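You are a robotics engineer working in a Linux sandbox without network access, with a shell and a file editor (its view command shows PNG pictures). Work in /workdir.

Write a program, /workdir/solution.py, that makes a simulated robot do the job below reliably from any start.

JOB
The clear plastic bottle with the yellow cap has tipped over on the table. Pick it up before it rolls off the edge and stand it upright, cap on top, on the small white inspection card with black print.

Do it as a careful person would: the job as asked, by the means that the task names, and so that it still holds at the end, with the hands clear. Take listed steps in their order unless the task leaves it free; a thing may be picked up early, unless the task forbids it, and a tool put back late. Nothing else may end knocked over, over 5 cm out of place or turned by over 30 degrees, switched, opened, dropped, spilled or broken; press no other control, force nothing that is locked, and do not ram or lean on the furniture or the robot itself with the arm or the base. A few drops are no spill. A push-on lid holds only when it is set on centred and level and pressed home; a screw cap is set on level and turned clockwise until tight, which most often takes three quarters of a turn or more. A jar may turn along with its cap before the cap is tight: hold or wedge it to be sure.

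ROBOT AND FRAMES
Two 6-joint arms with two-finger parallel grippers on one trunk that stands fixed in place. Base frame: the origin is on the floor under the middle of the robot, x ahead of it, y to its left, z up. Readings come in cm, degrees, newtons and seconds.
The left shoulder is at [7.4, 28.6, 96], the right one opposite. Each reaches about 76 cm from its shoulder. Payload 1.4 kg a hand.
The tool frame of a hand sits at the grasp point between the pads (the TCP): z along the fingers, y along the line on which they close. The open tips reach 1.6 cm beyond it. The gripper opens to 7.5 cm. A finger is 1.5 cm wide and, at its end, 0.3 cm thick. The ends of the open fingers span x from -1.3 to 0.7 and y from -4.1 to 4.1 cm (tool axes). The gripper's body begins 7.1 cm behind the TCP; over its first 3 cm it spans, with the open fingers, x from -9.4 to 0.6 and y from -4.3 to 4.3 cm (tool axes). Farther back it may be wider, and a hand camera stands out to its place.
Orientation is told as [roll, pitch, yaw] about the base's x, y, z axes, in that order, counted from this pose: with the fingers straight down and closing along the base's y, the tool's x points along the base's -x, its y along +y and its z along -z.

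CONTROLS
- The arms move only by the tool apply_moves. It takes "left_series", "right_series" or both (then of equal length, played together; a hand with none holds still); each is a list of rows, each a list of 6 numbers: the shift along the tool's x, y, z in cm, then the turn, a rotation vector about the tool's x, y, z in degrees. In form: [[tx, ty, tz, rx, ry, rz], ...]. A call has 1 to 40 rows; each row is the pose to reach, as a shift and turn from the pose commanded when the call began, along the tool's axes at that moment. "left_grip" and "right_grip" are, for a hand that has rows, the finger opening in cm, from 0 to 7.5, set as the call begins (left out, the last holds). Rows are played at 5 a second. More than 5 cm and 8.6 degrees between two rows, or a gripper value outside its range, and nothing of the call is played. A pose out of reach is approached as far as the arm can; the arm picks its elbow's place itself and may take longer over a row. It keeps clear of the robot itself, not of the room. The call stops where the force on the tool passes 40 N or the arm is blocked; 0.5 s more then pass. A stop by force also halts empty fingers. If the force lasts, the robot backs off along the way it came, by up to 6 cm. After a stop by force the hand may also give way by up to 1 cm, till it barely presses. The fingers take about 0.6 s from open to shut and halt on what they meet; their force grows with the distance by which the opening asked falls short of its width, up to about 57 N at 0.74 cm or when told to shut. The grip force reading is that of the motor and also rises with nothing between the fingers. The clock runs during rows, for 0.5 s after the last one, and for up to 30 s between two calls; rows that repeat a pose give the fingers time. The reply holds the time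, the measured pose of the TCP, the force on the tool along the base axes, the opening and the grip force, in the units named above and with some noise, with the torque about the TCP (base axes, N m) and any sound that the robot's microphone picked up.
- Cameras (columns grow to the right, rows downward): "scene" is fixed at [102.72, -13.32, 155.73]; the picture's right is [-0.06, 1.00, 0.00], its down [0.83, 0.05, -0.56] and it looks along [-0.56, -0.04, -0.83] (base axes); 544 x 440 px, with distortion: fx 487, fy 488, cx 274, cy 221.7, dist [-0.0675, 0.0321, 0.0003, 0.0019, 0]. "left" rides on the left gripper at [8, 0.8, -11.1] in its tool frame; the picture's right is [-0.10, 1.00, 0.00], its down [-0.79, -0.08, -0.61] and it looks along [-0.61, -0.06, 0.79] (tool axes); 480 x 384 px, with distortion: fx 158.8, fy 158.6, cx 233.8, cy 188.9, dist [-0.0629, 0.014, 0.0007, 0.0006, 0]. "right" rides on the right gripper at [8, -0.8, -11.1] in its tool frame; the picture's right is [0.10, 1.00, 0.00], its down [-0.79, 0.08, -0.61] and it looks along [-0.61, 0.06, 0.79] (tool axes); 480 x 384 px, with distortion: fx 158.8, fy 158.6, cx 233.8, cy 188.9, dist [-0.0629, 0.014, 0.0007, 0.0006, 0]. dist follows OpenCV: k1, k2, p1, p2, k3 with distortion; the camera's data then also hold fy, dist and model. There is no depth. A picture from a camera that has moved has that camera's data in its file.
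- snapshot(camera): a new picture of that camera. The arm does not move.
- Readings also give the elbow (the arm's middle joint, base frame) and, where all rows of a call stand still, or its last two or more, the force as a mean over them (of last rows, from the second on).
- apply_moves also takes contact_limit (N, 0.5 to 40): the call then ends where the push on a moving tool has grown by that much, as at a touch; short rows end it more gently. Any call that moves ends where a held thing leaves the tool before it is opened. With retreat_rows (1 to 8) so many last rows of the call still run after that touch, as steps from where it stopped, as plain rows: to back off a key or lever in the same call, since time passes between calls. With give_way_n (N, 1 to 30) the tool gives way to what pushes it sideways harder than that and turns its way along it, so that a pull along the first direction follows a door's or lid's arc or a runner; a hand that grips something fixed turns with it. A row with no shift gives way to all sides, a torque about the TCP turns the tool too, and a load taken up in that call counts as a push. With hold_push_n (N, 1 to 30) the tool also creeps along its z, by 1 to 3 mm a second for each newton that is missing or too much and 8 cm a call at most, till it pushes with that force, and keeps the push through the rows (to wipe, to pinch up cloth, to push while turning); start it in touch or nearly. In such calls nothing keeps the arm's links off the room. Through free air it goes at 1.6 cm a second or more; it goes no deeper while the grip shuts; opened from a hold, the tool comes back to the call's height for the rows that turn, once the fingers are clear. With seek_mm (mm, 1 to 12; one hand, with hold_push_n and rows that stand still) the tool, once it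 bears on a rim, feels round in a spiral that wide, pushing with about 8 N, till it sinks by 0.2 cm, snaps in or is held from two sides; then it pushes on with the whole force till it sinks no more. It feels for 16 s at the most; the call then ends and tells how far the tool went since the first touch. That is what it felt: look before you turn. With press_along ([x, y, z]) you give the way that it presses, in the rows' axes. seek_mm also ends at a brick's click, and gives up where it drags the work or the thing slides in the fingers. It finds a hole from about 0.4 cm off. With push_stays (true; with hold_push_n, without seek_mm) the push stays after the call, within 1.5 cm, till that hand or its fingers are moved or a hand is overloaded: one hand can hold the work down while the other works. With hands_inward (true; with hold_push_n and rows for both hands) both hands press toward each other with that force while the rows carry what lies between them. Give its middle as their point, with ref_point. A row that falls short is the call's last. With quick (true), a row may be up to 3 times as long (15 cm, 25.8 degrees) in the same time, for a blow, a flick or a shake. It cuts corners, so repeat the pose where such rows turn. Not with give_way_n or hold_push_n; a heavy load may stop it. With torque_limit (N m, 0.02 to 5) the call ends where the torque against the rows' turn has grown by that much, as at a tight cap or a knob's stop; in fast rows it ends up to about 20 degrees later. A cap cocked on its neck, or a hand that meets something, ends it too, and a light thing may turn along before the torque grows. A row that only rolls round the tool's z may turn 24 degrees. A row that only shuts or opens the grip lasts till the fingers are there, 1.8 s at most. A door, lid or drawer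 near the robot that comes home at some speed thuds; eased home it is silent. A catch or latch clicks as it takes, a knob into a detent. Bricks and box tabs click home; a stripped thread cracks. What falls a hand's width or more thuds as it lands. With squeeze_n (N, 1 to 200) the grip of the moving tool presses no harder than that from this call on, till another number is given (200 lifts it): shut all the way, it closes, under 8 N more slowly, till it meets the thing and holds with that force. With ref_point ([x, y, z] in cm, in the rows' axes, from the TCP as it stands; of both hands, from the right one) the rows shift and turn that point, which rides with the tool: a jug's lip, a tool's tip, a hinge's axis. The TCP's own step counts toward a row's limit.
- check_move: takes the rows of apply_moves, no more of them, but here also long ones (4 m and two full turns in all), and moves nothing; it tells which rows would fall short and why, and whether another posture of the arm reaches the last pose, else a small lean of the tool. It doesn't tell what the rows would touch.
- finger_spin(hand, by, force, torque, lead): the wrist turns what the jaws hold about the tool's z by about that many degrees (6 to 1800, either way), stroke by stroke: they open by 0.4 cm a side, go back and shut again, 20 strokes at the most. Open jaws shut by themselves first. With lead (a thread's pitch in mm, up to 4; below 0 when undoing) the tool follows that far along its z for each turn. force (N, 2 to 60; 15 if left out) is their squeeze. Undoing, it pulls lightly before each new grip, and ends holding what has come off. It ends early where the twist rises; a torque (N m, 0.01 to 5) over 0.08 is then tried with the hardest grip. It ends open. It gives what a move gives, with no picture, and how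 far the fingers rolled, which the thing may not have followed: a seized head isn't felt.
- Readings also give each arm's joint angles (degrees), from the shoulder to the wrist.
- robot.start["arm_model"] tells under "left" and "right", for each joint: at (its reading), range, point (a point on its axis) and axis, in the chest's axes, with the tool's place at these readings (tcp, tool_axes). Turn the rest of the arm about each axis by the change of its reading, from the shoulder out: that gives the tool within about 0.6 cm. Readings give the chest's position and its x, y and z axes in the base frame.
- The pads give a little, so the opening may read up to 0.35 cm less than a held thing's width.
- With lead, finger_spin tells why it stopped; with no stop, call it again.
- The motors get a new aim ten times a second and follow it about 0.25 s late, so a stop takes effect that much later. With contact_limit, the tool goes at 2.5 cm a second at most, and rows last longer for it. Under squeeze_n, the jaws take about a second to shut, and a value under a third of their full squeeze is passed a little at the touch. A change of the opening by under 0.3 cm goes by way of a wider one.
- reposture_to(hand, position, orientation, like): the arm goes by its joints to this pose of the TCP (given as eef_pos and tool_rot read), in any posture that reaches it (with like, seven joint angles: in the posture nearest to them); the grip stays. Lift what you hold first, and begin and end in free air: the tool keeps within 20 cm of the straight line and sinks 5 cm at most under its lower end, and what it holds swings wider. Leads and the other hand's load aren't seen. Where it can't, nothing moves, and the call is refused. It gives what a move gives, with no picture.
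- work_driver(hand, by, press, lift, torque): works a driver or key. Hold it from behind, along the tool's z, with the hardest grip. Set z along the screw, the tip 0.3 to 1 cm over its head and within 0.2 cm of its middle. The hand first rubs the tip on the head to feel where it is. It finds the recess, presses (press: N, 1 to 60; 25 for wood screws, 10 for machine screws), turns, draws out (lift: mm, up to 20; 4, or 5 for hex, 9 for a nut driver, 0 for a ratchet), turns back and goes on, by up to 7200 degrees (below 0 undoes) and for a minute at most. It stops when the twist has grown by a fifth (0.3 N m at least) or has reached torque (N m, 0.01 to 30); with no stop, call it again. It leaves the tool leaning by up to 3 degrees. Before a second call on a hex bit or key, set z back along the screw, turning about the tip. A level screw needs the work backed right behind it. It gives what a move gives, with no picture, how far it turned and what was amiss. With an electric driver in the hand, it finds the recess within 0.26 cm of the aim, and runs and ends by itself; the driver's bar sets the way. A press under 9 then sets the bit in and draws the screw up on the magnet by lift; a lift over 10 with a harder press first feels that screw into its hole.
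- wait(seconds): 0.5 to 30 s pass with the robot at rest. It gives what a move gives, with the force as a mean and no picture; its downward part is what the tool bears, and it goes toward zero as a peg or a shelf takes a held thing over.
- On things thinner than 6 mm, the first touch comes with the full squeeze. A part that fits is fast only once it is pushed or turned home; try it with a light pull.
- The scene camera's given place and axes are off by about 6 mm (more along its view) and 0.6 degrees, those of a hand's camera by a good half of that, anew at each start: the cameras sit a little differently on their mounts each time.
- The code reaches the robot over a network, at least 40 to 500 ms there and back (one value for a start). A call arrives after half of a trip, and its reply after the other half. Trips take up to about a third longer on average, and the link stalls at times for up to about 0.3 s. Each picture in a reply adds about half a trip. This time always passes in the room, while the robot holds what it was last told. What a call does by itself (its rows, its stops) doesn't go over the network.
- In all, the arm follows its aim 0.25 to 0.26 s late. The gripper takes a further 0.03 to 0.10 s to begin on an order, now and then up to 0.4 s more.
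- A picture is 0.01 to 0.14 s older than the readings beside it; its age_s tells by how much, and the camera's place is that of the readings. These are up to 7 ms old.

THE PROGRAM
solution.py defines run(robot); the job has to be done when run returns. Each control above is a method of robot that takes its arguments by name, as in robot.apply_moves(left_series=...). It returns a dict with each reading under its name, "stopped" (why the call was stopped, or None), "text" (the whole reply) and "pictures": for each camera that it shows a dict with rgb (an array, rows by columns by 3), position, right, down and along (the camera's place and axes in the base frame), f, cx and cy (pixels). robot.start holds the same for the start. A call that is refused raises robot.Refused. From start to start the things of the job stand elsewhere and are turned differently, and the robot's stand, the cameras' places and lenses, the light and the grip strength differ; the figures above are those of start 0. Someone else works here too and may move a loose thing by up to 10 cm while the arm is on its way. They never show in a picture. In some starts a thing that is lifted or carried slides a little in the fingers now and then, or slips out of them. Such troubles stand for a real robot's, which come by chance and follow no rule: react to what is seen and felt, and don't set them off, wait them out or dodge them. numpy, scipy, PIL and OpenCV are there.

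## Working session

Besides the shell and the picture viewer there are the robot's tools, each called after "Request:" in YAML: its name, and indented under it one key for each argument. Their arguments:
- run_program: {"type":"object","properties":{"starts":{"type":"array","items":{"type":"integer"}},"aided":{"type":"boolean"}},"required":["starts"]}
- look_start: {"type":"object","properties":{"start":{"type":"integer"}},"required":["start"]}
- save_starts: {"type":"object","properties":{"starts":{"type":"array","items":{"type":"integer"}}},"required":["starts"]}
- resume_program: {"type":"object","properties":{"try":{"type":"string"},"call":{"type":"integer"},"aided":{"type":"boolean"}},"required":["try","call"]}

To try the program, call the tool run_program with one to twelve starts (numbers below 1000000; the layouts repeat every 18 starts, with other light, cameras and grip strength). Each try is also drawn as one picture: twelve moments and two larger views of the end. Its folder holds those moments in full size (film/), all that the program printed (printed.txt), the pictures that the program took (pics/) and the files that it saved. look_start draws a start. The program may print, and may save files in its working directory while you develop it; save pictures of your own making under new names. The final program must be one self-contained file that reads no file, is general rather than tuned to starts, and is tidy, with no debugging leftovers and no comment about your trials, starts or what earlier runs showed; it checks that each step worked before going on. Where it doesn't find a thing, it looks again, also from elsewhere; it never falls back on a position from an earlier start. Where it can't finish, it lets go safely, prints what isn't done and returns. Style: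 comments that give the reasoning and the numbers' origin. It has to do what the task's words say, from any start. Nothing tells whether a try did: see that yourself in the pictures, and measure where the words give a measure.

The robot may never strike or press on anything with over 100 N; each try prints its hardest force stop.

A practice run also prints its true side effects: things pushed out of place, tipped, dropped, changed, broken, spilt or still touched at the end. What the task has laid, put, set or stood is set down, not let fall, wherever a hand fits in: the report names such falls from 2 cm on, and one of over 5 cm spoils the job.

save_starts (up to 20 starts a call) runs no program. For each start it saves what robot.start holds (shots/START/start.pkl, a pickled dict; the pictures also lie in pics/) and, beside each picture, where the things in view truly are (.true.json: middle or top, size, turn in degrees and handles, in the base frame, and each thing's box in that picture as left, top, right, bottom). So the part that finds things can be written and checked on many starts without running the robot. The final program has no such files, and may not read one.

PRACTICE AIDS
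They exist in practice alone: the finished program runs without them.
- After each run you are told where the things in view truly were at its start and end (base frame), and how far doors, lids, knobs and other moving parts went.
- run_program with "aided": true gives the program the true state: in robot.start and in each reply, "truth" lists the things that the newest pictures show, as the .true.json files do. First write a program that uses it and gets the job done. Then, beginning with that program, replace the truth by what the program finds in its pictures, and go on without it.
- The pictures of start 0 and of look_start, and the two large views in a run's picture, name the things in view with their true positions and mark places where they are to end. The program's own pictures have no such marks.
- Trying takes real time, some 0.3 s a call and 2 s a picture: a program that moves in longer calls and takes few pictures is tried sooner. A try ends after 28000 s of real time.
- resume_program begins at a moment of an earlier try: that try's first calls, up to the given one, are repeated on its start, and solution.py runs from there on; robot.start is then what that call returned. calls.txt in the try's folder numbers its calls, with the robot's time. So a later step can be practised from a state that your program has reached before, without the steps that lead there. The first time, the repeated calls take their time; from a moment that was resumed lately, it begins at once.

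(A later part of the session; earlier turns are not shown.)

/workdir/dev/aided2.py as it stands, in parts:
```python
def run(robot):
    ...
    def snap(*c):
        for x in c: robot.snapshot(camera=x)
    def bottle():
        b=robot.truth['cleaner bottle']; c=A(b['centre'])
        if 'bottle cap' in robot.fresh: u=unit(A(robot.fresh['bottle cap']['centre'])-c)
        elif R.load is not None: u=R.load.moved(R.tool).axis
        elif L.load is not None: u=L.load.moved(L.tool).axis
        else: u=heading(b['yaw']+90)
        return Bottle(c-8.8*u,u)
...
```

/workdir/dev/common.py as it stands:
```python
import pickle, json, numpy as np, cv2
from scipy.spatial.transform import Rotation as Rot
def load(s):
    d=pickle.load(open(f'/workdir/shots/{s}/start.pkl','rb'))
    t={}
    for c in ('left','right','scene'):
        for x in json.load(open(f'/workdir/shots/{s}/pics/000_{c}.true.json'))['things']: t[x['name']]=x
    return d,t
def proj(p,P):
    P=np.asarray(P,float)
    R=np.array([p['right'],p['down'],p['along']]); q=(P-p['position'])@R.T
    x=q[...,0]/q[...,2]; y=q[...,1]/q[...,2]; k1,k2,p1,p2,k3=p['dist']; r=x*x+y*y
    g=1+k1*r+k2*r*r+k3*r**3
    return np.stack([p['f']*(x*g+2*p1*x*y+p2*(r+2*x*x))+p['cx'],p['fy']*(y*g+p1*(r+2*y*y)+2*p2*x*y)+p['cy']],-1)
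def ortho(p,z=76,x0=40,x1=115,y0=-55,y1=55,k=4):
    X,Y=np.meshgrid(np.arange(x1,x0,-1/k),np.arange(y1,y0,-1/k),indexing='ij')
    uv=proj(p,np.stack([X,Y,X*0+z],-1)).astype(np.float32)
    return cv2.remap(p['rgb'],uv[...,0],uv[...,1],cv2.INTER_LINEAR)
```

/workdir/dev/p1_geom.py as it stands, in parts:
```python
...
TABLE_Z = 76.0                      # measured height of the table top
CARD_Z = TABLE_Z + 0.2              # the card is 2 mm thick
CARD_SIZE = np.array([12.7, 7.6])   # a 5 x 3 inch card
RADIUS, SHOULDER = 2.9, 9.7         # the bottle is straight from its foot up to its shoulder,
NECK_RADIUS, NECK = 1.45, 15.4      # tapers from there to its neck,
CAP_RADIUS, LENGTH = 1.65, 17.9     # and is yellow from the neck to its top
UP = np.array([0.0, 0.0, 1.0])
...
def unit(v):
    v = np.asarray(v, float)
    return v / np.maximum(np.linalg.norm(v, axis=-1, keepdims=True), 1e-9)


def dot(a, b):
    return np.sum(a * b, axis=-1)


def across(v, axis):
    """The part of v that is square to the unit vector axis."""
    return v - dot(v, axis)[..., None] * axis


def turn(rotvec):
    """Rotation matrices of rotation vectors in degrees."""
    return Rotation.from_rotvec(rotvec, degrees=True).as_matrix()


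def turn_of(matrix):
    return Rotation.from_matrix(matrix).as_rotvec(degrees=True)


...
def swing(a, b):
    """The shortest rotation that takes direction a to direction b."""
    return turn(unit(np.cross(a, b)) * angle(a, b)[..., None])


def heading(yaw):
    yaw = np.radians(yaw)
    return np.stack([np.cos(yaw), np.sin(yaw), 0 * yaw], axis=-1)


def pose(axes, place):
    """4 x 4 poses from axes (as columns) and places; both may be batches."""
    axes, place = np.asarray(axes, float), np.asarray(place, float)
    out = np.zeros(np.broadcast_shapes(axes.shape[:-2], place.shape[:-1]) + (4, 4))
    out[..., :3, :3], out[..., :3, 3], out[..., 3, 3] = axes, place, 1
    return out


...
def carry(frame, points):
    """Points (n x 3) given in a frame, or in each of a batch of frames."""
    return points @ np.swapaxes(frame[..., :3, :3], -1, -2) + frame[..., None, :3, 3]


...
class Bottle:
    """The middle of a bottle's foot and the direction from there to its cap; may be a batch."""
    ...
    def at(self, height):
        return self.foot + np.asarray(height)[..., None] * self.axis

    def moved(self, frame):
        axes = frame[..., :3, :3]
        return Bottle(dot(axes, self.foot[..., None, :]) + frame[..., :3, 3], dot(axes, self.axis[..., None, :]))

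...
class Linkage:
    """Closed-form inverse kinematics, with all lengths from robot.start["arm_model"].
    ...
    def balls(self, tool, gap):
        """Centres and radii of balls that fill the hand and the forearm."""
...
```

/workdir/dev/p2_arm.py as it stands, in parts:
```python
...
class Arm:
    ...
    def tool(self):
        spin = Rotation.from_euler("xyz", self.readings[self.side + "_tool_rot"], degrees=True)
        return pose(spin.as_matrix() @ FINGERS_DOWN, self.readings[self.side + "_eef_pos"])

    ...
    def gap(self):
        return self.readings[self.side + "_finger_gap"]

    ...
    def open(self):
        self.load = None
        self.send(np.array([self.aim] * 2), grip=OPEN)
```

Request:
save_starts:
  starts: [20,21,22,23,24,25,26,27,28,29,30,31,32,33,34,35,36,37,38,39]

```text
shots/20: start.pkl, pics/000_scene.true.json, pics/000_right.true.json, pics/000_left.true.json
shots/21: start.pkl, pics/000_scene.true.json, pics/000_right.true.json, pics/000_left.true.json
shots/22: start.pkl, pics/000_scene.true.json, pics/000_right.true.json, pics/000_left.true.json
shots/23: start.pkl, pics/000_scene.true.json, pics/000_right.true.json, pics/000_left.true.json
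shots/24: start.pkl, pics/000_scene.true.json, pics/000_right.true.json, pics/000_left.true.json
shots/25: start.pkl, pics/000_scene.true.json, pics/000_right.true.json, pics/000_left.true.json
shots/26: start.pkl, pics/000_scene.true.json, pics/000_right.true.json, pics/000_left.true.json
shots/27: start.pkl, pics/000_scene.true.json, pics/000_right.true.json, pics/000_left.true.json
shots/28: start.pkl, pics/000_scene.true.json, pics/000_right.true.json, pics/000_left.true.json
shots/29: start.pkl, pics/000_scene.true.json, pics/000_right.true.json, pics/000_left.true.json
shots/30: start.pkl, pics/000_scene.true.json, pics/000_right.true.json, pics/000_left.true.json
shots/31: start.pkl, pics/000_scene.true.json, pics/000_right.true.json, pics/000_left.true.json
shots/32: start.pkl, pics/000_scene.true.json, pics/000_right.true.json, pics/000_left.true.json
shots/33: start.pkl, pics/000_scene.true.json, pics/000_right.true.json, pics/000_left.true.json
shots/34: start.pkl, pics/000_scene.true.json, pics/000_right.true.json, pics/000_left.true.json
shots/35: start.pkl, pics/000_scene.true.json, pics/000_right.true.json, pics/000_left.true.json
shots/36: start.pkl, pics/000_scene.true.json, pics/000_right.true.json, pics/000_left.true.json
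shots/37: start.pkl, pics/000_scene.true.json, pics/000_right.true.json, pics/000_left.true.json
shots/38: start.pkl, pics/000_scene.true.json, pics/000_right.true.json, pics/000_left.true.json
shots/39: start.pkl, pics/000_scene.true.json, pics/000_right.true.json, pics/000_left.true.json
```

Request:
save_starts:
  starts: [40,41,42,43,44,45,46,47,48,49,50,51,52,53,55,57,63,65,70,88]

```text
shots/40: start.pkl, pics/000_scene.true.json, pics/000_right.true.json, pics/000_left.true.json
shots/41: start.pkl, pics/000_scene.true.json, pics/000_right.true.json, pics/000_left.true.json
shots/42: start.pkl, pics/000_scene.true.json, pics/000_right.true.json, pics/000_left.true.json
shots/43: start.pkl, pics/000_scene.true.json, pics/000_right.true.json, pics/000_left.true.json
shots/44: start.pkl, pics/000_scene.true.json, pics/000_right.true.json, pics/000_left.true.json
shots/45: start.pkl, pics/000_scene.true.json, pics/000_right.true.json, pics/000_left.true.json
shots/46: start.pkl, pics/000_scene.true.json, pics/000_right.true.json, pics/000_left.true.json
shots/47: start.pkl, pics/000_scene.true.json, pics/000_right.true.json, pics/000_left.true.json
shots/48: start.pkl, pics/000_scene.true.json, pics/000_right.true.json, pics/000_left.true.json
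shots/49: start.pkl, pics/000_scene.true.json, pics/000_right.true.json, pics/000_left.true.json
shots/50: start.pkl, pics/000_scene.true.json, pics/000_right.true.json, pics/000_left.true.json
shots/51: start.pkl, pics/000_scene.true.json, pics/000_right.true.json, pics/000_left.true.json
shots/52: start.pkl, pics/000_scene.true.json, pics/000_right.true.json, pics/000_left.true.json
shots/53: start.pkl, pics/000_scene.true.json, pics/000_right.true.json, pics/000_left.true.json
shots/55: start.pkl, pics/000_scene.true.json, pics/000_right.true.json, pics/000_left.true.json
shots/57: start.pkl, pics/000_scene.true.json, pics/000_right.true.json, pics/000_left.true.json
shots/63: start.pkl, pics/000_scene.true.json, pics/000_right.true.json, pics/000_left.true.json
shots/65: start.pkl, pics/000_scene.true.json, pics/000_right.true.json, pics/000_left.true.json
shots/70: start.pkl, pics/000_scene.true.json, pics/000_right.true.json, pics/000_left.true.json
shots/88: start.pkl, pics/000_scene.true.json, pics/000_right.true.json, pics/000_left.true.json
```

```bash
cd /workdir/dev; cat >> common.py <<'E'
import glob
def pics(pat,tags=None,cams=None):
    for f in sorted(glob.glob(f'/workdir/runs/{pat}/log.pkl')):
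        L=pickle.load(open(f,'rb'))
        for i,e in enumerate(L):
            for c,p in (e['r'].get('pictures') or {}).items():
                if (tags and e['tag'] not in tags) or (cams and c not in cams): continue
                e['L']=L; e['i']=i; yield f.split('/')[-2],e,c,p
def tile(ims,cols,out='/workdir/pics/a.png'):
    ims=list(ims)
    while len(ims)%cols: ims.append(ims[0]*0)
    cv2.imwrite(out,np.vstack([np.hstack(ims[i:i+cols]) for i in range(0,len(ims),cols)])[...,::-1])
import os
STARTS=sorted(int(x) for x in os.listdir('/workdir/shots'))
E
python3 - <<'E'
from common import *
ims=[]
for run in('004_start2','004_start13','004_start16'):
  a=[];b=[]
  for r,e,c,p in pics(run,('look','rlook','rpre','over','rout'),('left','right')):
    if e['tag']=='over' and c=='left': continue
    im=p['rgb'].astype(float); l=np.log(im+12)
    m=(im.max(2)<235)&(im.min(2)>25)
    rg=l[...,0]-l[...,1]; gb=l[...,1]-l[...,2]; rg-=np.median(rg[m]); gb-=np.median(gb[m])
    f=np.stack([128+rg*600,128+gb*600,128-(rg+gb)*300],-1).clip(0,255).astype('uint8')
    a.append(p['rgb'][::-1,::-1][100:340,110:390]); b.append(f[::-1,::-1][100:340,110:390])
  ims+=a+b
tile([cv2.resize(i,(252,216),interpolation=cv2.INTER_AREA) for i in ims],5)
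E
```

```text
(no output)
```

View /workdir/pics/a.png

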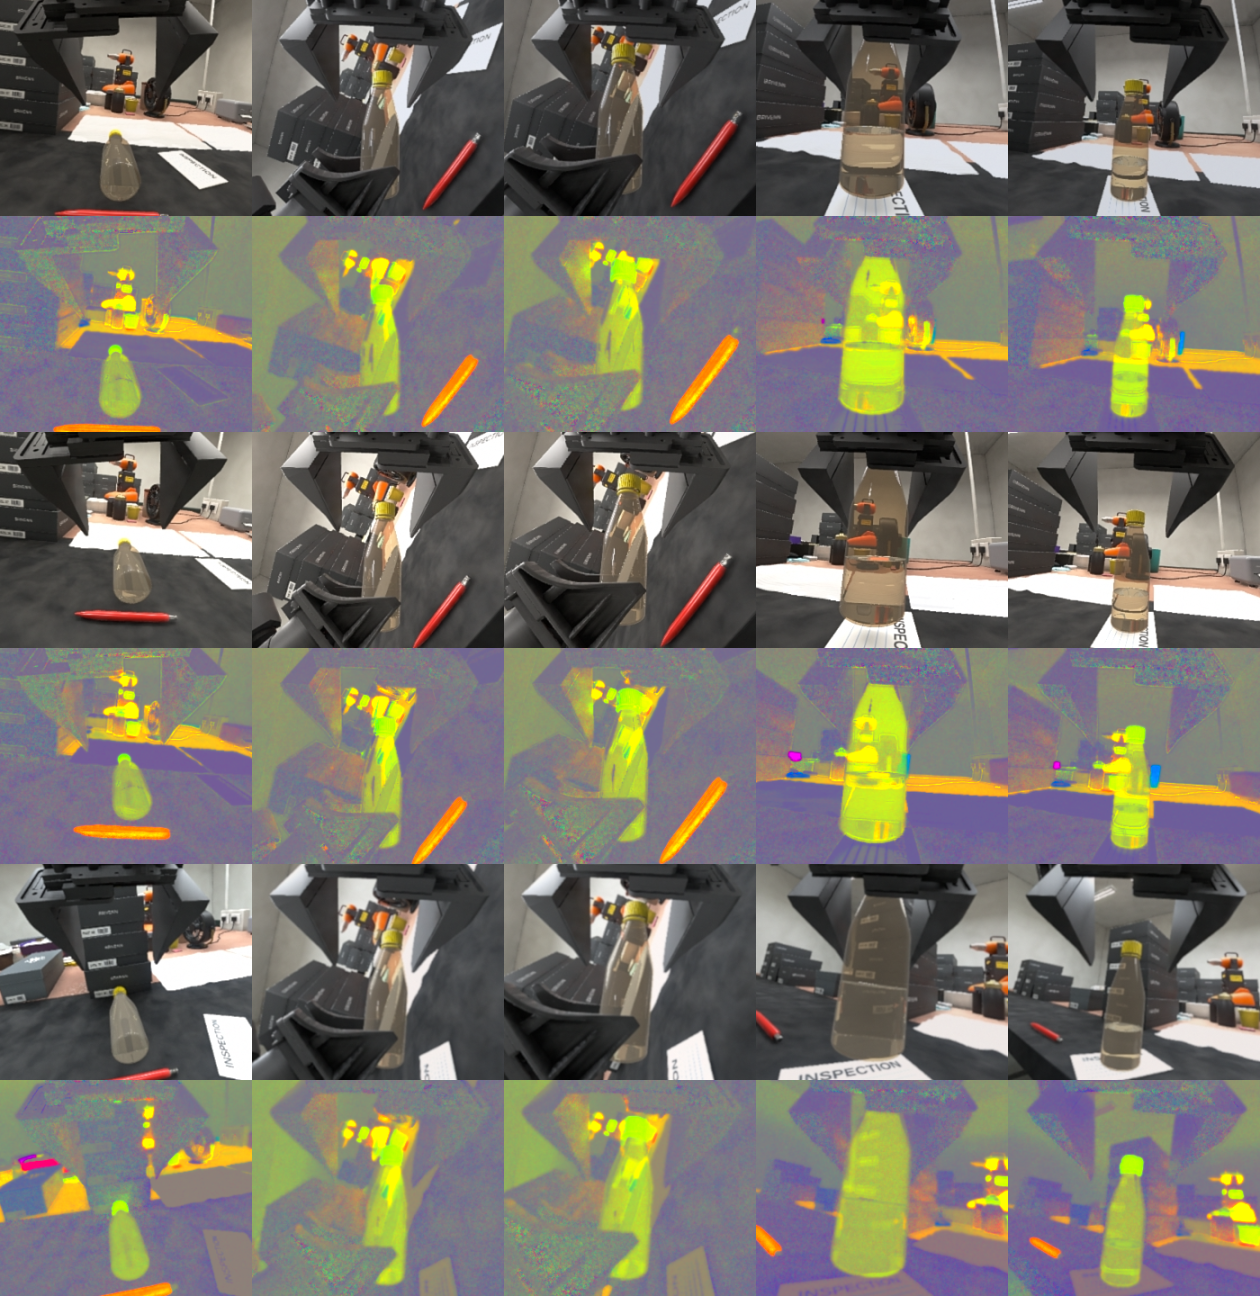

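```bash
cd /workdir/dev; cat > p3_vision.py <<'E'


# ---------------------------------------------------------------------------
# Finding the bottle, the card and the table's edge in a picture
# ---------------------------------------------------------------------------
SEARCH_X, SEARCH_Y = (42, 90), (-56, 56)    # all of the table that an arm can reach
TILE = 8                                    # over so many cm an outline keeps its shape in the picture
# Steps, in log colour, that surely mark an outline: about half of what the things show.
BODY_STEP, CAP_STEP, CARD_STEP = 0.07, 0.35, 0.55


class View:
    """A picture with its camera model, and the arms that may hide things in it."""

    def __init__(self, picture, centres, radii):
        self.picture, self.centres, self.radii = picture, centres, radii
        self.place = np.asarray(picture["position"], float)
        self.axes = np.array([picture["right"], picture["down"], picture["along"]], float)
        self.rgb = np.asarray(picture["rgb"], np.float32)
        # Logarithms make steps independent of exposure and colour cast; the 12 calms the grain in the dark.
        log = np.log(cv2.GaussianBlur(self.rgb, (0, 0), 0.8) + 12)
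        self.tint = log[..., 1] - log[..., 2]   # the amber plastic takes away some blue, the cap most of it
        self.light = log.min(axis=-1)           # only white things are bright in all three colours

    def project(self, points):
        picture = self.picture
        local = (points - self.place) @ self.axes.T
        depth = np.maximum(local[..., 2], 0.1)
        x, y = np.clip(local[..., 0] / depth, -3, 3), np.clip(local[..., 1] / depth, -3, 3)
        k1, k2, p1, p2, k3 = picture.get("dist", np.zeros(5))
        r = np.minimum(x * x + y * y, 4.5)      # the polynomial holds only out to the picture's corners
        radial = 1 + r * (k1 + r * (k2 + r * k3))
        u = x * radial + 2 * p1 * x * y + p2 * (r + 2 * x * x)
        v = y * radial + 2 * p2 * x * y + p1 * (r + 2 * y * y)
        return np.stack([picture["f"] * u + picture["cx"], picture.get("fy", picture["f"]) * v + picture["cy"]], -1)

    def scale(self, points):
        """Pixels per cm at these points."""
        return self.picture["f"] / np.maximum((points - self.place) @ self.axes[2], 4.0)

    def frames(self, pixels):
        return np.all((pixels > 3) & (pixels < np.array(self.tint.shape[::-1]) - 4), axis=-1)

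    def shows(self, points):
        """Which points lie in the picture with no arm in front of them."""
        rays = points - self.place
        along = unit(rays) @ (self.centres - self.place).T
        beside = np.sum((self.centres - self.place) ** 2, axis=-1) - along ** 2
        hidden = (beside < (self.radii + 0.3) ** 2) & (along > 2) & (along < np.linalg.norm(rays, axis=-1)[:, None])
        return self.frames(self.project(points)) & ~hidden.any(axis=1)

    @staticmethod
    def sample(layer, pixels):
        flat = np.ascontiguousarray(pixels, np.float32).reshape(len(pixels), -1, 2)
        values = cv2.remap(layer, flat, None, cv2.INTER_LINEAR, borderMode=cv2.BORDER_REPLICATE)
        return values.reshape(pixels.shape[:-1] + layer.shape[2:])


def convex_outline(view, cloud, count):
    """Evenly spaced points on the outline of a convex solid, their outward normals, and the outline's pixels."""
    pixels = view.project(cloud).astype(np.float32)
    ring = cv2.convexHull(pixels, returnPoints=False)[:, 0]
    ring = np.r_[ring, ring[0]]
    run = np.r_[0, np.cumsum(np.linalg.norm(np.diff(pixels[ring], axis=0), axis=1))]
    marks = np.linspace(0, run[-1], 4 * count, endpoint=False)
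    points = np.stack([np.interp(marks, run, cloud[ring, i]) for i in range(3)], axis=-1)
    along = unit(view.project(points[2::4]) - view.project(points[::4]))
    return points[1::4], along[:, ::-1] * [1, -1], pixels[ring]


def bottle_outline(view, bottle):
    """Points, normals and expected steps round the body and the cap."""
    first = unit(across(view.place - bottle.foot, bottle.axis))
    circle = heading(np.arange(0, 360, 12))[:, :2] @ [first, np.cross(bottle.axis, first)]
    body = [(0, RADIUS - 0.7), (0.3, RADIUS - 0.2), (1, RADIUS), (SHOULDER, RADIUS), (NECK, NECK_RADIUS)]
    cap = [(NECK, CAP_RADIUS), (LENGTH, CAP_RADIUS)]
    solids = [convex_outline(view, np.concatenate([bottle.at(h) + r * circle for h, r in rims]), count)
              for rims, count in ((body, 60), (cap, 20))]
    parts = []
    for (points, normals, _), other, step in zip(solids, solids[::-1], (BODY_STEP, CAP_STEP)):
        free = np.array([cv2.pointPolygonTest(other[2], tuple(p), True) < -1.5 for p in view.project(points)])
        parts.append((points[free], normals[free], np.full(free.sum(), step)))
    return [np.concatenate(column) for column in zip(*parts)]


def card_outline(view, card):
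    corners = carry(card, np.c_[CARD_SIZE / 2 * [[1, 1], [-1, 1], [-1, -1], [1, -1], [1, 1]], np.zeros(5)])
    sides = np.repeat(np.diff(corners, axis=0), 12, axis=0)
    points = np.repeat(corners[:4], 12, axis=0) + np.tile(np.linspace(0.08, 0.92, 12), 4)[:, None] * sides
    along = unit(view.project(points + 0.01 * sides) - view.project(points))
    return points, along[:, ::-1] * [-1, 1], np.full(len(points), CARD_STEP)


def outline(view, thing):
    """The layer in which a thing (a Bottle, or the card's pose) stands out, and its outline."""
    if isinstance(thing, Bottle):
        return (view.tint, *bottle_outline(view, thing))
    return (view.light, *card_outline(view, thing))


def displaced(thing, frame):
    return thing.moved(frame) if isinstance(thing, Bottle) else frame @ thing


def match(view, thing, changes, blur):
    """How well the outline matches, to within `blur` cm, after each change of pose: 1 at best."""
    layer, points, normals, steps = outline(view, thing)
    if len(points) < 20:
        return np.zeros(len(changes))
    pixels = view.project(carry(changes, points))
    reach = normals * (1.5 + blur * view.scale(points))[:, None]
    step = view.sample(layer, pixels - reach) - view.sample(layer, pixels + reach)
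    return np.mean(np.tanh(step / steps) * view.frames(pixels), axis=1)


def edges_near(view, thing, reach):
    """Outline points in sight, their normals, the pixels of the edges near them, and which edges are real."""
    layer, points, normals, steps = outline(view, thing)
    shown = view.shows(points)
    offsets = np.arange(-reach - 4, reach + 4.1, 0.5)
    pixels = view.project(points)[:, None] + offsets[:, None] * normals[:, None]
    # The mean over 3 px inside less that over 3 px outside; of several edges the nearer is preferred.
    step = ndimage.correlate1d(view.sample(layer, pixels), np.r_[[1] * 6, 0, 0, 0, [-1] * 6] / 6, axis=1)
    merit = np.sqrt(np.maximum(step, 0)) * np.maximum(1 - 0.5 * (offsets / reach) ** 2, 0) * (abs(offsets) <= reach)
    best = merit.argmax(axis=1)
    real = step[np.arange(len(best)), best] > 0.6 * steps
    # Blur shifts a step in log colour toward its dark side; the plain colours give its true place.
    slope = np.sum(np.gradient(view.sample(view.rgb, pixels), axis=1) ** 2, axis=-1) + 1e-6
    weight = slope * np.exp(-0.5 * ((offsets - offsets[best, None]) / 2.0) ** 4)
    found = view.project(points) + (weight @ offsets / weight.sum(axis=1))[:, None] * normals
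    return points[shown], normals[shown], found[shown], real[shown]


def fit(view, guess, pivot, spread):
    """Fit a thing's outline to the picture; gives the thing and the share of its outline that was found.

    `spread` tells how far the guess may be off: three shifts (cm) along and
    three turns (degrees) about the axes of the frame `pivot`.
    """
    back = np.linalg.inv(pivot)

    def change(x):
        x = x * spread
        return pivot @ pose(turn(x[..., 3:]), x[..., :3]) @ back

    def misses(x):
        return dot(view.project(carry(change(x), points)) - found, normals)

    def residuals(x):
        # Neighbouring points err together, hence the low weight; far misses count less (Cauchy).
        return np.r_[0.8 * misses(x)[real] / np.hypot(1, misses(x)[real] / (0.35 * reach)), x]

    tries = np.r_[np.zeros((1, 6)), np.random.default_rng(0).normal(size=(1500, 6))]
    x = tries[np.argmax(match(view, guess, change(tries), 0.35) - 0.008 * dot(tries, tries))]
    for reach in (10, 6, 4, 3):
        points, normals, found, real = edges_near(view, displaced(guess, change(x)), reach)
        if real.sum() < 12:
            return guess, 0.0
        points = carry(np.linalg.inv(change(x)), points)
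        x = optimize.least_squares(residuals, x, max_nfev=15).x
    return displaced(guess, change(x)), np.mean(real & (abs(misses(x)) < 1.5))


def search(view, layer, step, height, shapes):
    """The best matches anywhere on the table; `shapes` are centred on the origin, which goes to `height`."""
    grid = np.mgrid[slice(*SEARCH_X), slice(*SEARCH_Y)].reshape(2, -1).T
    places = np.c_[grid, np.full(len(grid), height)]
    places = places[view.shows(places)]
    if len(places) < 100:
        return []
    values = view.sample(cv2.dilate(layer, np.ones((3, 3))), view.project(places))
    places = places[values > np.percentile(values, 25) + step]
    tiles = places[:, :2] // TILE
    hits = []
    for tile in np.unique(tiles, axis=0):
        here = places[np.all(tiles == tile, axis=1)]
        middle = here.mean(axis=0)
        changes = pose(np.eye(3), here - middle)
        scores = np.array([match(view, displaced(shape, pose(np.eye(3), middle)), changes, 0.6) for shape in shapes])
        shape, place = np.unravel_index(scores.argmax(), scores.shape)
        hits.append((scores.max(), displaced(shapes[shape], pose(np.eye(3), here[place]))))
    return [thing for score, thing in sorted(hits, key=lambda hit: -hit[0])[:4] if score > 0.3]


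def fit_bottle(view, guess, firm, firm_spread, loose_spread, height=LENGTH / 2):
    """Fit the bottle; each spread is (cm, degrees), the firm one toward the direction `firm`."""
    firm = unit(across(firm, guess.axis))
    pivot = pose(np.stack([firm, np.cross(guess.axis, firm), guess.axis], axis=-1), guess.at(height))
    spread = [firm_spread[0], loose_spread[0], loose_spread[0], loose_spread[1], firm_spread[1], 0]
    return fit(view, guess, pivot, np.array(spread))


def cap_shown(view, bottle):
    """The share of the cap's place that is much yellower than the body."""
    cap = bottle.at(LENGTH - 1.2) + np.mgrid[-1:2, -1:2, -1:2].reshape(3, -1).T * 0.9
    body = view.sample(view.tint, view.project(bottle.at(np.linspace(1, SHOULDER, 9))))
    return np.mean(view.sample(view.tint, view.project(cap)) > np.median(body) + 0.6 * CAP_STEP)


def find_bottle(view, spread):
    """The bottle, lying or standing anywhere on the table, or None."""
    shapes = [Bottle(-4.0 * axis, axis) for axis in heading(np.arange(0, 360, 15))] + [Bottle(-RADIUS * UP, UP)]
    best, merit = None, 0.0
    for guess in search(view, view.tint, BODY_STEP, TABLE_Z + RADIUS, shapes):
        if guess.axis[2] > 0.5:
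            bottle, share = fit_bottle(view, guess, heading(0.0), (1.0, spread[1]), (1.0, spread[1]))
        else:
            bottle, share = fit_bottle(view, guess, UP, spread, (1.5, 7.0))
        cap = cap_shown(view, bottle)
        if share + 0.25 * cap > max(merit, 0.7):
            best, merit = bottle, share + 0.25 * cap
    return best


def find_card(view, spread):
    """The card's pose, or None. Its size tells it from the large white sheets."""
    shapes = [pose(turn(yaw * UP), np.zeros(3)) for yaw in range(0, 180, 12)]
    spread = np.array([1.2, 1.2, spread[0], spread[1], spread[1], 6.0])
    fits = [fit(view, guess, guess, spread) for guess in search(view, view.light, CARD_STEP, CARD_Z, shapes)]
    card, share = max(fits, key=lambda found: found[1], default=(None, 0.0))
    return card if share > 0.65 else None


def find_edge(view, on_table):
    """The x of the table's front edge, before a place known to be on the table; None if it is unclear.

    The robot faces the table squarely, so the edge is the first step in colour
    that runs all along y. The median takes out the top's mottling and the things on it.
    """
    xs = np.arange(on_table, on_table - 25, -0.25)
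    x, y = np.meshgrid(xs, np.arange(-45, 45.0), indexing="ij")
    places = np.stack([x, y, np.full(x.shape, TABLE_Z)], axis=-1)
    colour = np.log(view.sample(view.rgb, view.project(places)) + 12)
    shown = view.shows(places.reshape(-1, 3)).reshape(x.shape)
    both = shown[3:] & shown[:-3]
    steps = np.array([np.abs(np.median(row[seen], axis=0)).max() if seen.sum() > 25 else 0.0
                      for row, seen in zip(colour[3:] - colour[:-3], both)])
    peaks = np.flatnonzero((steps > max(0.08, 0.4 * steps.max())) & (steps == ndimage.maximum_filter1d(steps, 5)))
    return xs[peaks[0]] - 0.375 if len(peaks) else None
E
cat > build.sh <<'E'
cd /workdir/dev; cat p1_geom.py p2_arm.py p3_vision.py $(ls p4_job.py 2>/dev/null) > sol.py
E
sh build.sh; cat >> common.py <<'E'
np.set_printoptions(precision=1,suppress=True,linewidth=170)
def mkview(S,start,p,tool=None,gap=None):
    b=[]
    for h in('left','right'):
        T=tool[h] if tool else S.pose(Rot.from_euler('xyz',start[h+'_tool_rot'],degrees=True).as_matrix()@S.FINGERS_DOWN,start[h+'_eef_pos'])
        b.append(S.Linkage(start,h).balls(T,gap[h] if gap else 7.5))
    return S.View(p,*[np.concatenate(x) for x in zip(*b)])
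E
cat > ev1.py <<'E'
from common import *; import sol as S,time,sys
from multiprocessing import Pool
def one(s):
    d,t=load(s); v=mkview(S,d,d['pictures']['scene']); t0=time.time()
    b=S.find_bottle(v,(.7,2.)); t1=time.time(); c=S.find_card(v,(.7,1.)); t2=time.time()
    B=np.array(t['cleaner bottle']['centre']); C=t['inspection card']
    eb=np.r_[b.at(8.8)-B,np.degrees(np.arctan2(b.axis[1],b.axis[0])),np.degrees(b.axis[2])] if b else np.full(5,np.nan)
    ec=np.r_[c[:3,3]-C['centre'],(np.degrees(np.arctan2(c[1,0],c[0,0]))-C['yaw']+90)%180-90] if c is not None else np.full(4,np.nan)
    e=S.find_edge(v,min(B[0]-9,C['centre'][0]-3)); e=np.nan if e is None else e-(B[0]-14.8)
    sh=S.fit_bottle(v,b,S.UP,(.3,1),(.3,1))[1] if b else 0; sc=S.fit(v,c,c,np.ones(6)*.2)[1] if c is not None else 0
    return np.r_[s,eb,ec,e,sh*10,(S.cap_shown(v,b) if b else 0)*10,sc*10,t1-t0,t2-t1]
if __name__=='__main__':
    R=np.array(Pool(2).map(one,STARTS))
    print('mean',np.nanmean(R,0)); print('std ',np.nanstd(R,0))
    for r in R:
        if np.isnan(r).any() or np.abs(r[[1,2,6,7,10]]).max()>1.6 or abs(r[4])>3 or r[11]<7.5 or r[13]<9: print(r)
E
OMP_NUM_THREADS=1 python3 ev1.py
```

```text
mean [30.5 -0.2 -0.1  0.2  0.6 -0.3  0.1 -0.1  0.5  0.1 -1.   9.3  8.9 10.   0.5  0.3]
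std  [19.3  0.9  0.7  0.3  0.7  0.7  0.9  0.7  0.3  0.6  1.   1.4  2.2  0.   0.2  0.1]
[ 2.   0.6 -1.6 -0.3  0.6 -0.1  0.8 -1.5  0.1  0.3  0.4  9.4 10.  10.   0.4  0.3]
[ 5.  -1.8  1.4  0.3  0.6  0.  -1.4  1.6  0.7 -0.4 -2.6  9.1 10.  10.   0.4  0.2]
[ 7.  -0.6  0.1  0.5  0.4 -0.3 -0.4  0.1  0.7  0.7 -1.8  9.3 10.  10.   0.5  0.3]
[ 9.  -1.9 -0.7  0.9  0.7 -0.8 -1.2 -0.6  0.9  0.2 -2.8  9.4  9.3 10.   0.4  0.4]
[11.  -1.2 -0.2  0.6  0.9 -0.5 -0.6 -0.3  1.  -0.1 -2.1  9.   9.6 10.   0.4  0.3]
[12.  -1.1  0.8 -0.   0.7 -1.  -0.8  0.6  0.6 -0.7 -1.8  9.4 10.  10.   0.4  0.4]
[14.  -2.3  0.4 -0.4 -0.3  0.4 -1.6  0.4  0.3 -0.3 -2.3  7.6  5.2 10.   0.4  0.3]
[22.  -1.4 -0.3  0.3  0.6 -0.2 -1.2 -0.2  0.8  0.1  nan  9.3 10.  10.   0.6  0.2]
[24.  -1.  -0.3  0.   0.8 -1.3 -0.6 -0.2  0.4 -0.1 -1.7  9.8 10.  10.   0.4  0.3]
[28.  -1.  -1.7  0.1  0.8  0.1 -0.3 -1.2  0.1  0.7 -1.3  9.1 10.  10.   0.5  0.4]
[29.  -1.4  0.4  0.5  1.1 -0.6 -1.2  0.1  1.1 -0.2 -2.6 10.  10.  10.   0.6  0.2]
[33.  -1.9 -0.4  0.5  3.  -2.1 -1.6 -0.4  0.6  0.4 -3.1  9.8 10.  10.   0.4  0.4]
[37.  -0.8  0.8  0.4  0.6 -0.8 -0.7  0.6  0.8  0.6 -2.1 10.  10.  10.   0.6  0.2]
[41.   2.6  0.3  0.   1.  -0.1  2.8  0.5 -0.   0.3  2.4  9.7 10.  10.   0.5  0.3]
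[42.  -0.3 -0.   0.3  1.5 -2.1 -0.2 -0.1  0.6  0.1 -1.7  9.4 10.  10.   0.3  0.4]
[44.  -0.8 -1.2 -0.2  0.6 -0.3 -1.  -1.1  0.1 -1.  -1.9 10.   8.5 10.   0.8  0.2]
[46.  -1.4 -0.1 -0.2 -0.  -0.2 -1.8  0.4  0.3 -1.1 -2.3 10.   8.1 10.   0.9  0.3]
[50.   1.6  0.5  0.9  0.8 -1.2  1.9  0.4  1.   0.4  0.7 10.  10.  10.   0.7  0.2]
[51.  -0.4 -1.4  0.1  1.2 -0.1 -0.1 -1.7  0.2 -0.5 -1.1 10.   8.1 10.   0.9  0.3]
[52.  -2.1  0.7 -0.3 -0.4  0.7 -1.5  0.6  0.2  0.7 -2.6  7.8  0.  10.   0.3  0.3]
[88.   nan  nan  nan  nan  nan  0.7  0.4  0.4  0.  -0.3  0.   0.  10.   0.4  0.3]
```

```bash
cd /workdir/dev; cat >> common.py <<'E'
def draw(S,v,things,k=2,size=150,flip=True,text='',centre=None):
    im=cv2.resize(v.picture['rgb'],None,fx=k,fy=k,interpolation=cv2.INTER_CUBIC); c=None
    for t in things:
        if t is None: continue
        P,n,f,real=S.edges_near(v,t,3); uv=v.project(P)
        if c is None: c=v.project(S.outline(v,t)[1]).mean(0)
        for p,r in zip(uv,real): cv2.circle(im,tuple(((p+.5)*k-.5).round().astype(int)),1,(0,255,255) if r else (255,0,255),-1)
    if centre is not None: c=v.project(np.array(centre,float))
    if c is None: c=np.array([240,190])
    c=np.clip(c,0,np.array(v.tint.shape[::-1])-1)
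    u,w=(c*k).astype(int); im=cv2.copyMakeBorder(im,size,size,size,size,0)[w:w+2*size,u:u+2*size]
    im=np.ascontiguousarray(im[::-1,::-1] if flip else im); cv2.putText(im,text,(2,12),0,.42,(0,255,0)); return im
def true_bottle(S,e):
    L=e['L']; c=None; cap=None
    for sg in(1,-1):
        j=e['i']
        while 0<=j<len(L) and (sg<0 or j==e['i'] or L[j]['name']=='snapshot'):
            t=L[j]['truth']
            if 'cleaner bottle' in t and c is None: c=t['cleaner bottle']
            if 'bottle cap' in t and cap is None: cap=t['bottle cap']
            if sg<0 and L[j]['name']!='snapshot': break
            j+=sg
    if c is None: return None,False
    m=np.array(c['centre']); ti=np.radians(c['tilt'])
    u=S.unit(cap['centre']-m) if cap else S.heading(c['yaw']+90.)*np.sin(ti)+S.UP*np.cos(ti)
    return S.Bottle(m-8.8*u,u),bool(cap)
def true_card(S,e):
    for j in list(range(e['i'],-1,-1)):
        t=e['L'][j]['truth'].get('inspection card')
        if t: return S.pose(S.turn(S.UP*t['yaw']),np.array(t['centre'])+[0,0,.1])
E
cat > ev2.py <<'E'
from common import *; import sol as S,sys
rng=np.random.default_rng(1); ims=[]; R={}
for r,e,c,p in pics('004_*',('look','pre','rlook','rpre','over','low','rout'),('left','right')):
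    if e['tag']=='over' and c=='left': continue
    v=mkview(S,e['L'][0]['r'],p,e['tool'],e['gap']); B,ok=true_bottle(S,e); T=e['tool'][c]
    g=S.Bottle(B.foot+rng.normal(size=3)*.5,B.axis+rng.normal(size=3)*.04)
    if e['tag'] in('look','pre'): b,sh=S.fit_bottle(v,g,S.UP,(1.,3),(1.5,6))
    elif e['tag'] in('rlook','rpre'): b,sh=S.fit_bottle(v,g,e['tool']['left'][:3,1],(.8,4),(1.2,8),3)
    else: b,sh=S.fit_bottle(v,g,T[:3,1],(.8,4),(1.,6),7.8)
    err=np.r_[T[:3,:3].T@(b.at(3 if c=='left' else 7.8)-B.at(3 if c=='left' else 7.8)),T[:3,:3].T@S.turn_of(S.swing(B.axis,b.axis)),sh*10]
    R.setdefault(e['tag'],[]).append(err); C=true_card(S,e); cc=None
    if e['tag'] in('look','over','low','rout'):
        cc,s2=S.fit(v,C,T,np.array([1.2,1.2,1.2,3,3,3])); D=np.linalg.inv(T)@cc@np.linalg.inv(C)@T
        R.setdefault('card '+e['tag'],[]).append(np.r_[D[:3,3],S.turn_of(D[:3,:3]),s2*10])
    if r[-2:] in('t2','t5','16'): ims.append(draw(S,v,[b,cc],k=1.3 if c=='right' else 2,size=115,text=e['tag']+' %.2f'%sh))
for k,v in R.items():
    v=np.array(v); print(f'{k:10}',v.mean(0),v.std(0),v[:,-1].min().round(1))
print(np.array(R['card rout'])); print(np.array(R['card look']))
for s in(88,22): ims.append(cv2.resize(load(s)[0]['pictures']['scene']['rgb'],(230,230),interpolation=cv2.INTER_AREA))
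tile(ims,7)
E
python3 ev2.py
```

```text
look       [-0.  -0.4 -0.2 -0.   0.9 -0.  10. ] [0.5 0.9 0.9 1.3 1.8 1.5 0.1] 9.8
card look  [-0.2  0.2 -0.1  1.   0.1 -0.9  9.9] [0.2 0.4 0.8 1.5 1.9 2.7 0.3] 9.2
pre        [ 0.  -0.3 -0.1 -0.   0.5  0.   9.6] [0.3 0.7 1.  1.2 1.9 1.5 0.6] 8.0
rlook      [-0.4 -0.3  0.5  0.3  2.7 -0.5  8.1] [1.  0.7 0.5 0.9 3.  1.9 0.7] 7.2
rpre       [ 0.2 -0.2  0.8  0.4  1.8 -1.   7.6] [0.3 0.7 0.6 0.8 1.5 1.7 0.6] 6.7
over       [-0.1  0.   0.6  0.5  3.1 -1.1  8.1] [0.8 0.4 0.6 0.8 2.2 1.6 0.6] 7.2
card over  [ 0.2 -0.1 -0.6 -0.5  1.6 -1.   7.8] [0.7 0.4 1.2 0.7 2.1 2.  2. ] 5.3
low        [-0.1  0.   0.6  0.6  3.4 -1.3  8.3] [0.8 0.3 0.6 0.9 1.9 2.  0.5] 7.5
card low   [-0.1  0.   0.1  0.3  1.4 -1.3  8.5] [0.8 0.3 1.  1.4 1.1 2.2 0.8] 7.3
rout       [ 0.3 -0.1  0.4  0.4  1.3 -1.   9.1] [1.2 0.2 0.6 0.8 1.5 2.  0.6] 8.1
card rout  [-0.2 -0.1  0.1  0.1  2.  -1.3  9. ] [1.  0.3 0.6 0.8 1.  2.2 0.6] 8.1
[[-1.  -0.1  0.4  0.5  1.6 -1.4  9.4]
 [ 0.8 -0.5  0.4 -0.1  2.6 -1.3  8.1]
 [ 0.7 -0.2 -0.5 -1.8  1.   0.9  8.5]
 [-1.2  0.4  0.5  0.3  1.  -3.7  9.6]
 [-0.4 -0.2 -0.9  0.8  2.6  0.8  9.6]
 [ 1.2 -0.1  1.1  0.5  4.  -5.2  8.5]
 [-1.3  0.3 -0.2  0.8  1.5  0.9  9.6]]
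[[-0.3 -0.7 -1.3  2.9 -3.3 -0.6  9.2]
 [ 0.3  0.2  0.   0.4 -0.8  4.  10. ]
 [-0.4  0.4  0.5  0.3  3.  -3.2 10. ]
 [-0.4  0.1 -0.4  0.7 -0.5 -2.5 10. ]
 [-0.3  0.9  1.4 -2.2  2.3  1.3 10. ]
 [-0.1  0.1 -0.9  2.4 -0.1 -3.2 10. ]
 [-0.2  0.2 -0.2  0.9  1.  -4.1 10. ]
 [ 0.1  0.1 -0.2  2.2 -1.1  1.1 10. ]]
```

View /workdir/pics/a.png

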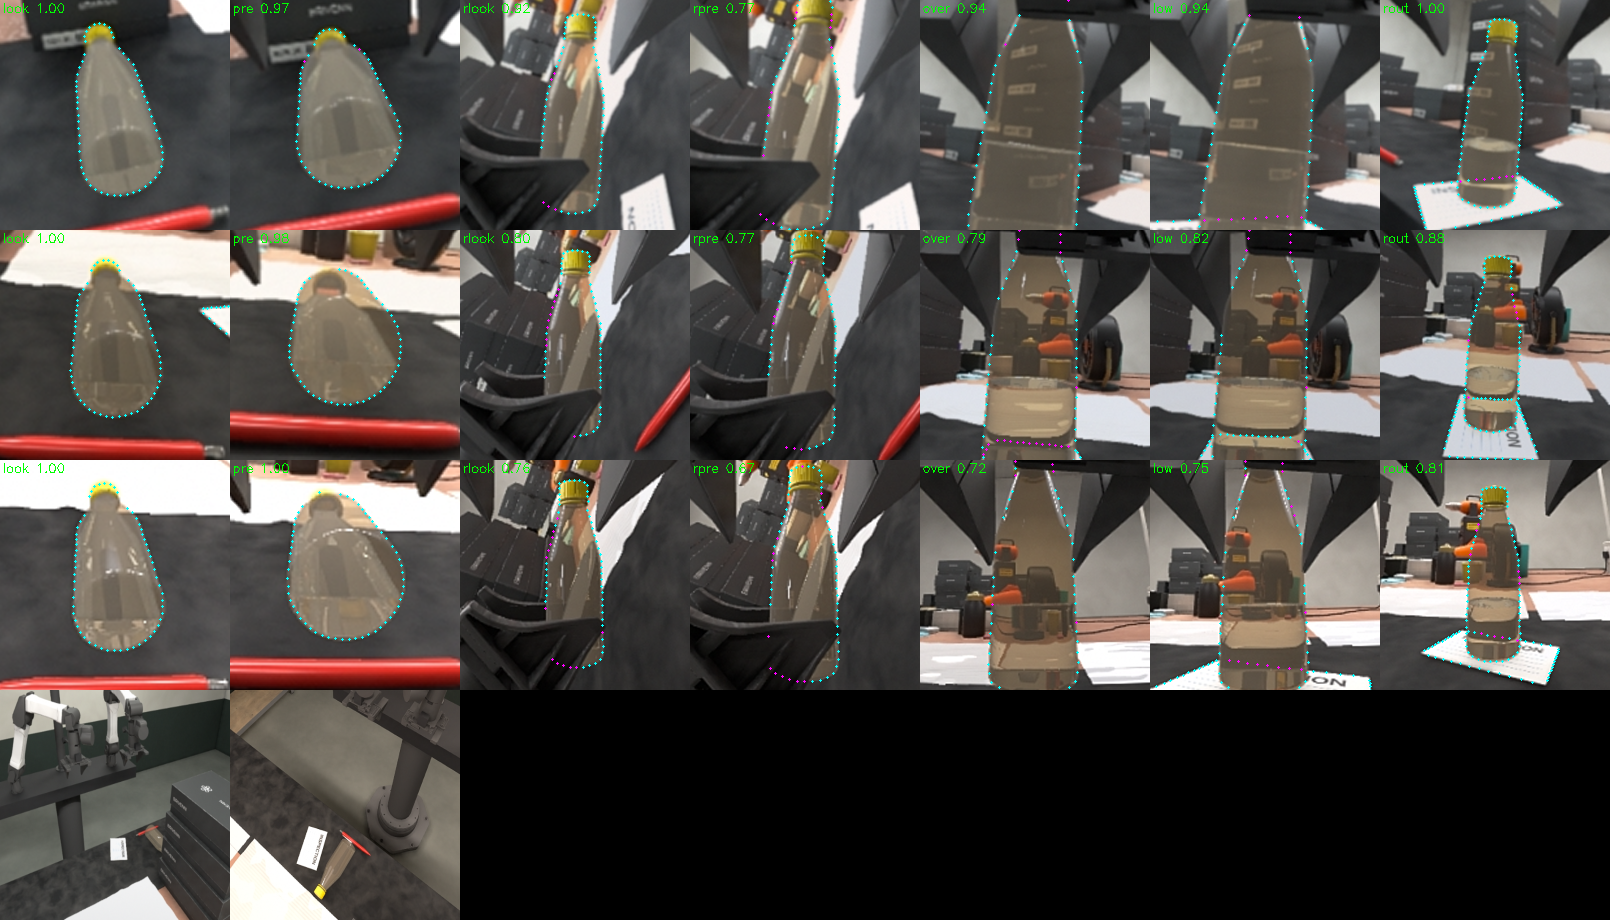

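```bash
cd /workdir/dev; python3 - <<'E'
from common import *; import sol as S
ims=[]
for s in (2,4,5,7,9,13):
  for h in('left','right'):
    d,t=load(s); p=d['pictures'][h]; v=mkview(S,d,p)
    T=S.pose(Rot.from_euler('xyz',d[h+'_tool_rot'],degrees=True).as_matrix()@S.FINGERS_DOWN,d[h+'_eef_pos'])
    print(s,h,p['f'],p['cx'],p['cy'],S.carry(np.linalg.inv(T),p['position'][None])[0].round(2).tolist(),(T[:3,:3].T@p['along']).round(3).tolist(),p['rgb'].shape)
    k=2; im=cv2.resize(np.clip(p['rgb']*1.7,0,255).astype('uint8'),None,fx=k,fy=k,interpolation=cv2.INTER_CUBIC)
    for q in v.project(S.carry(T,np.array([[x,y,1.6] for x in(.7,-1.3) for y in(-3.75,3.75)]))): cv2.circle(im,tuple(((q+.5)*k).astype(int)),2,(255,0,0),-1)
    ims.append(im[260:620,230:730])
tile(ims,3)
E
```

```text
2 left 158.8 233.8 188.9 [8.13, 0.81, -11.09] [-0.609, -0.06, 0.791] (384, 480, 3)
2 right 158.8 233.8 188.9 [7.93, -0.73, -11.13] [-0.609, 0.06, 0.791] (384, 480, 3)
4 left 158.8 233.8 188.9 [7.91, 0.87, -10.99] [-0.609, -0.061, 0.791] (384, 480, 3)
4 right 158.8 233.8 188.9 [7.97, -0.92, -11.13] [-0.609, 0.059, 0.791] (384, 480, 3)
5 left 158.8 233.8 188.9 [8.11, 0.77, -11.09] [-0.61, -0.061, 0.79] (384, 480, 3)
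5 right 158.8 233.8 188.9 [8.01, -0.71, -11.13] [-0.609, 0.059, 0.791] (384, 480, 3)
7 left 158.8 233.8 188.9 [7.96, 0.72, -11.14] [-0.609, -0.061, 0.791] (384, 480, 3)
7 right 158.8 233.8 188.9 [8.15, -0.82, -11.14] [-0.609, 0.059, 0.791] (384, 480, 3)
9 left 158.8 233.8 188.9 [8.05, 0.89, -11.08] [-0.609, -0.061, 0.791] (384, 480, 3)
9 right 158.8 233.8 188.9 [7.97, -0.8, -11.14] [-0.608, 0.059, 0.791] (384, 480, 3)
13 left 158.8 233.8 188.9 [8.1, 0.87, -11.11] [-0.609, -0.06, 0.791] (384, 480, 3)
13 right 158.8 233.8 188.9 [7.95, -0.78, -11.13] [-0.609, 0.059, 0.791] (384, 480, 3)
```

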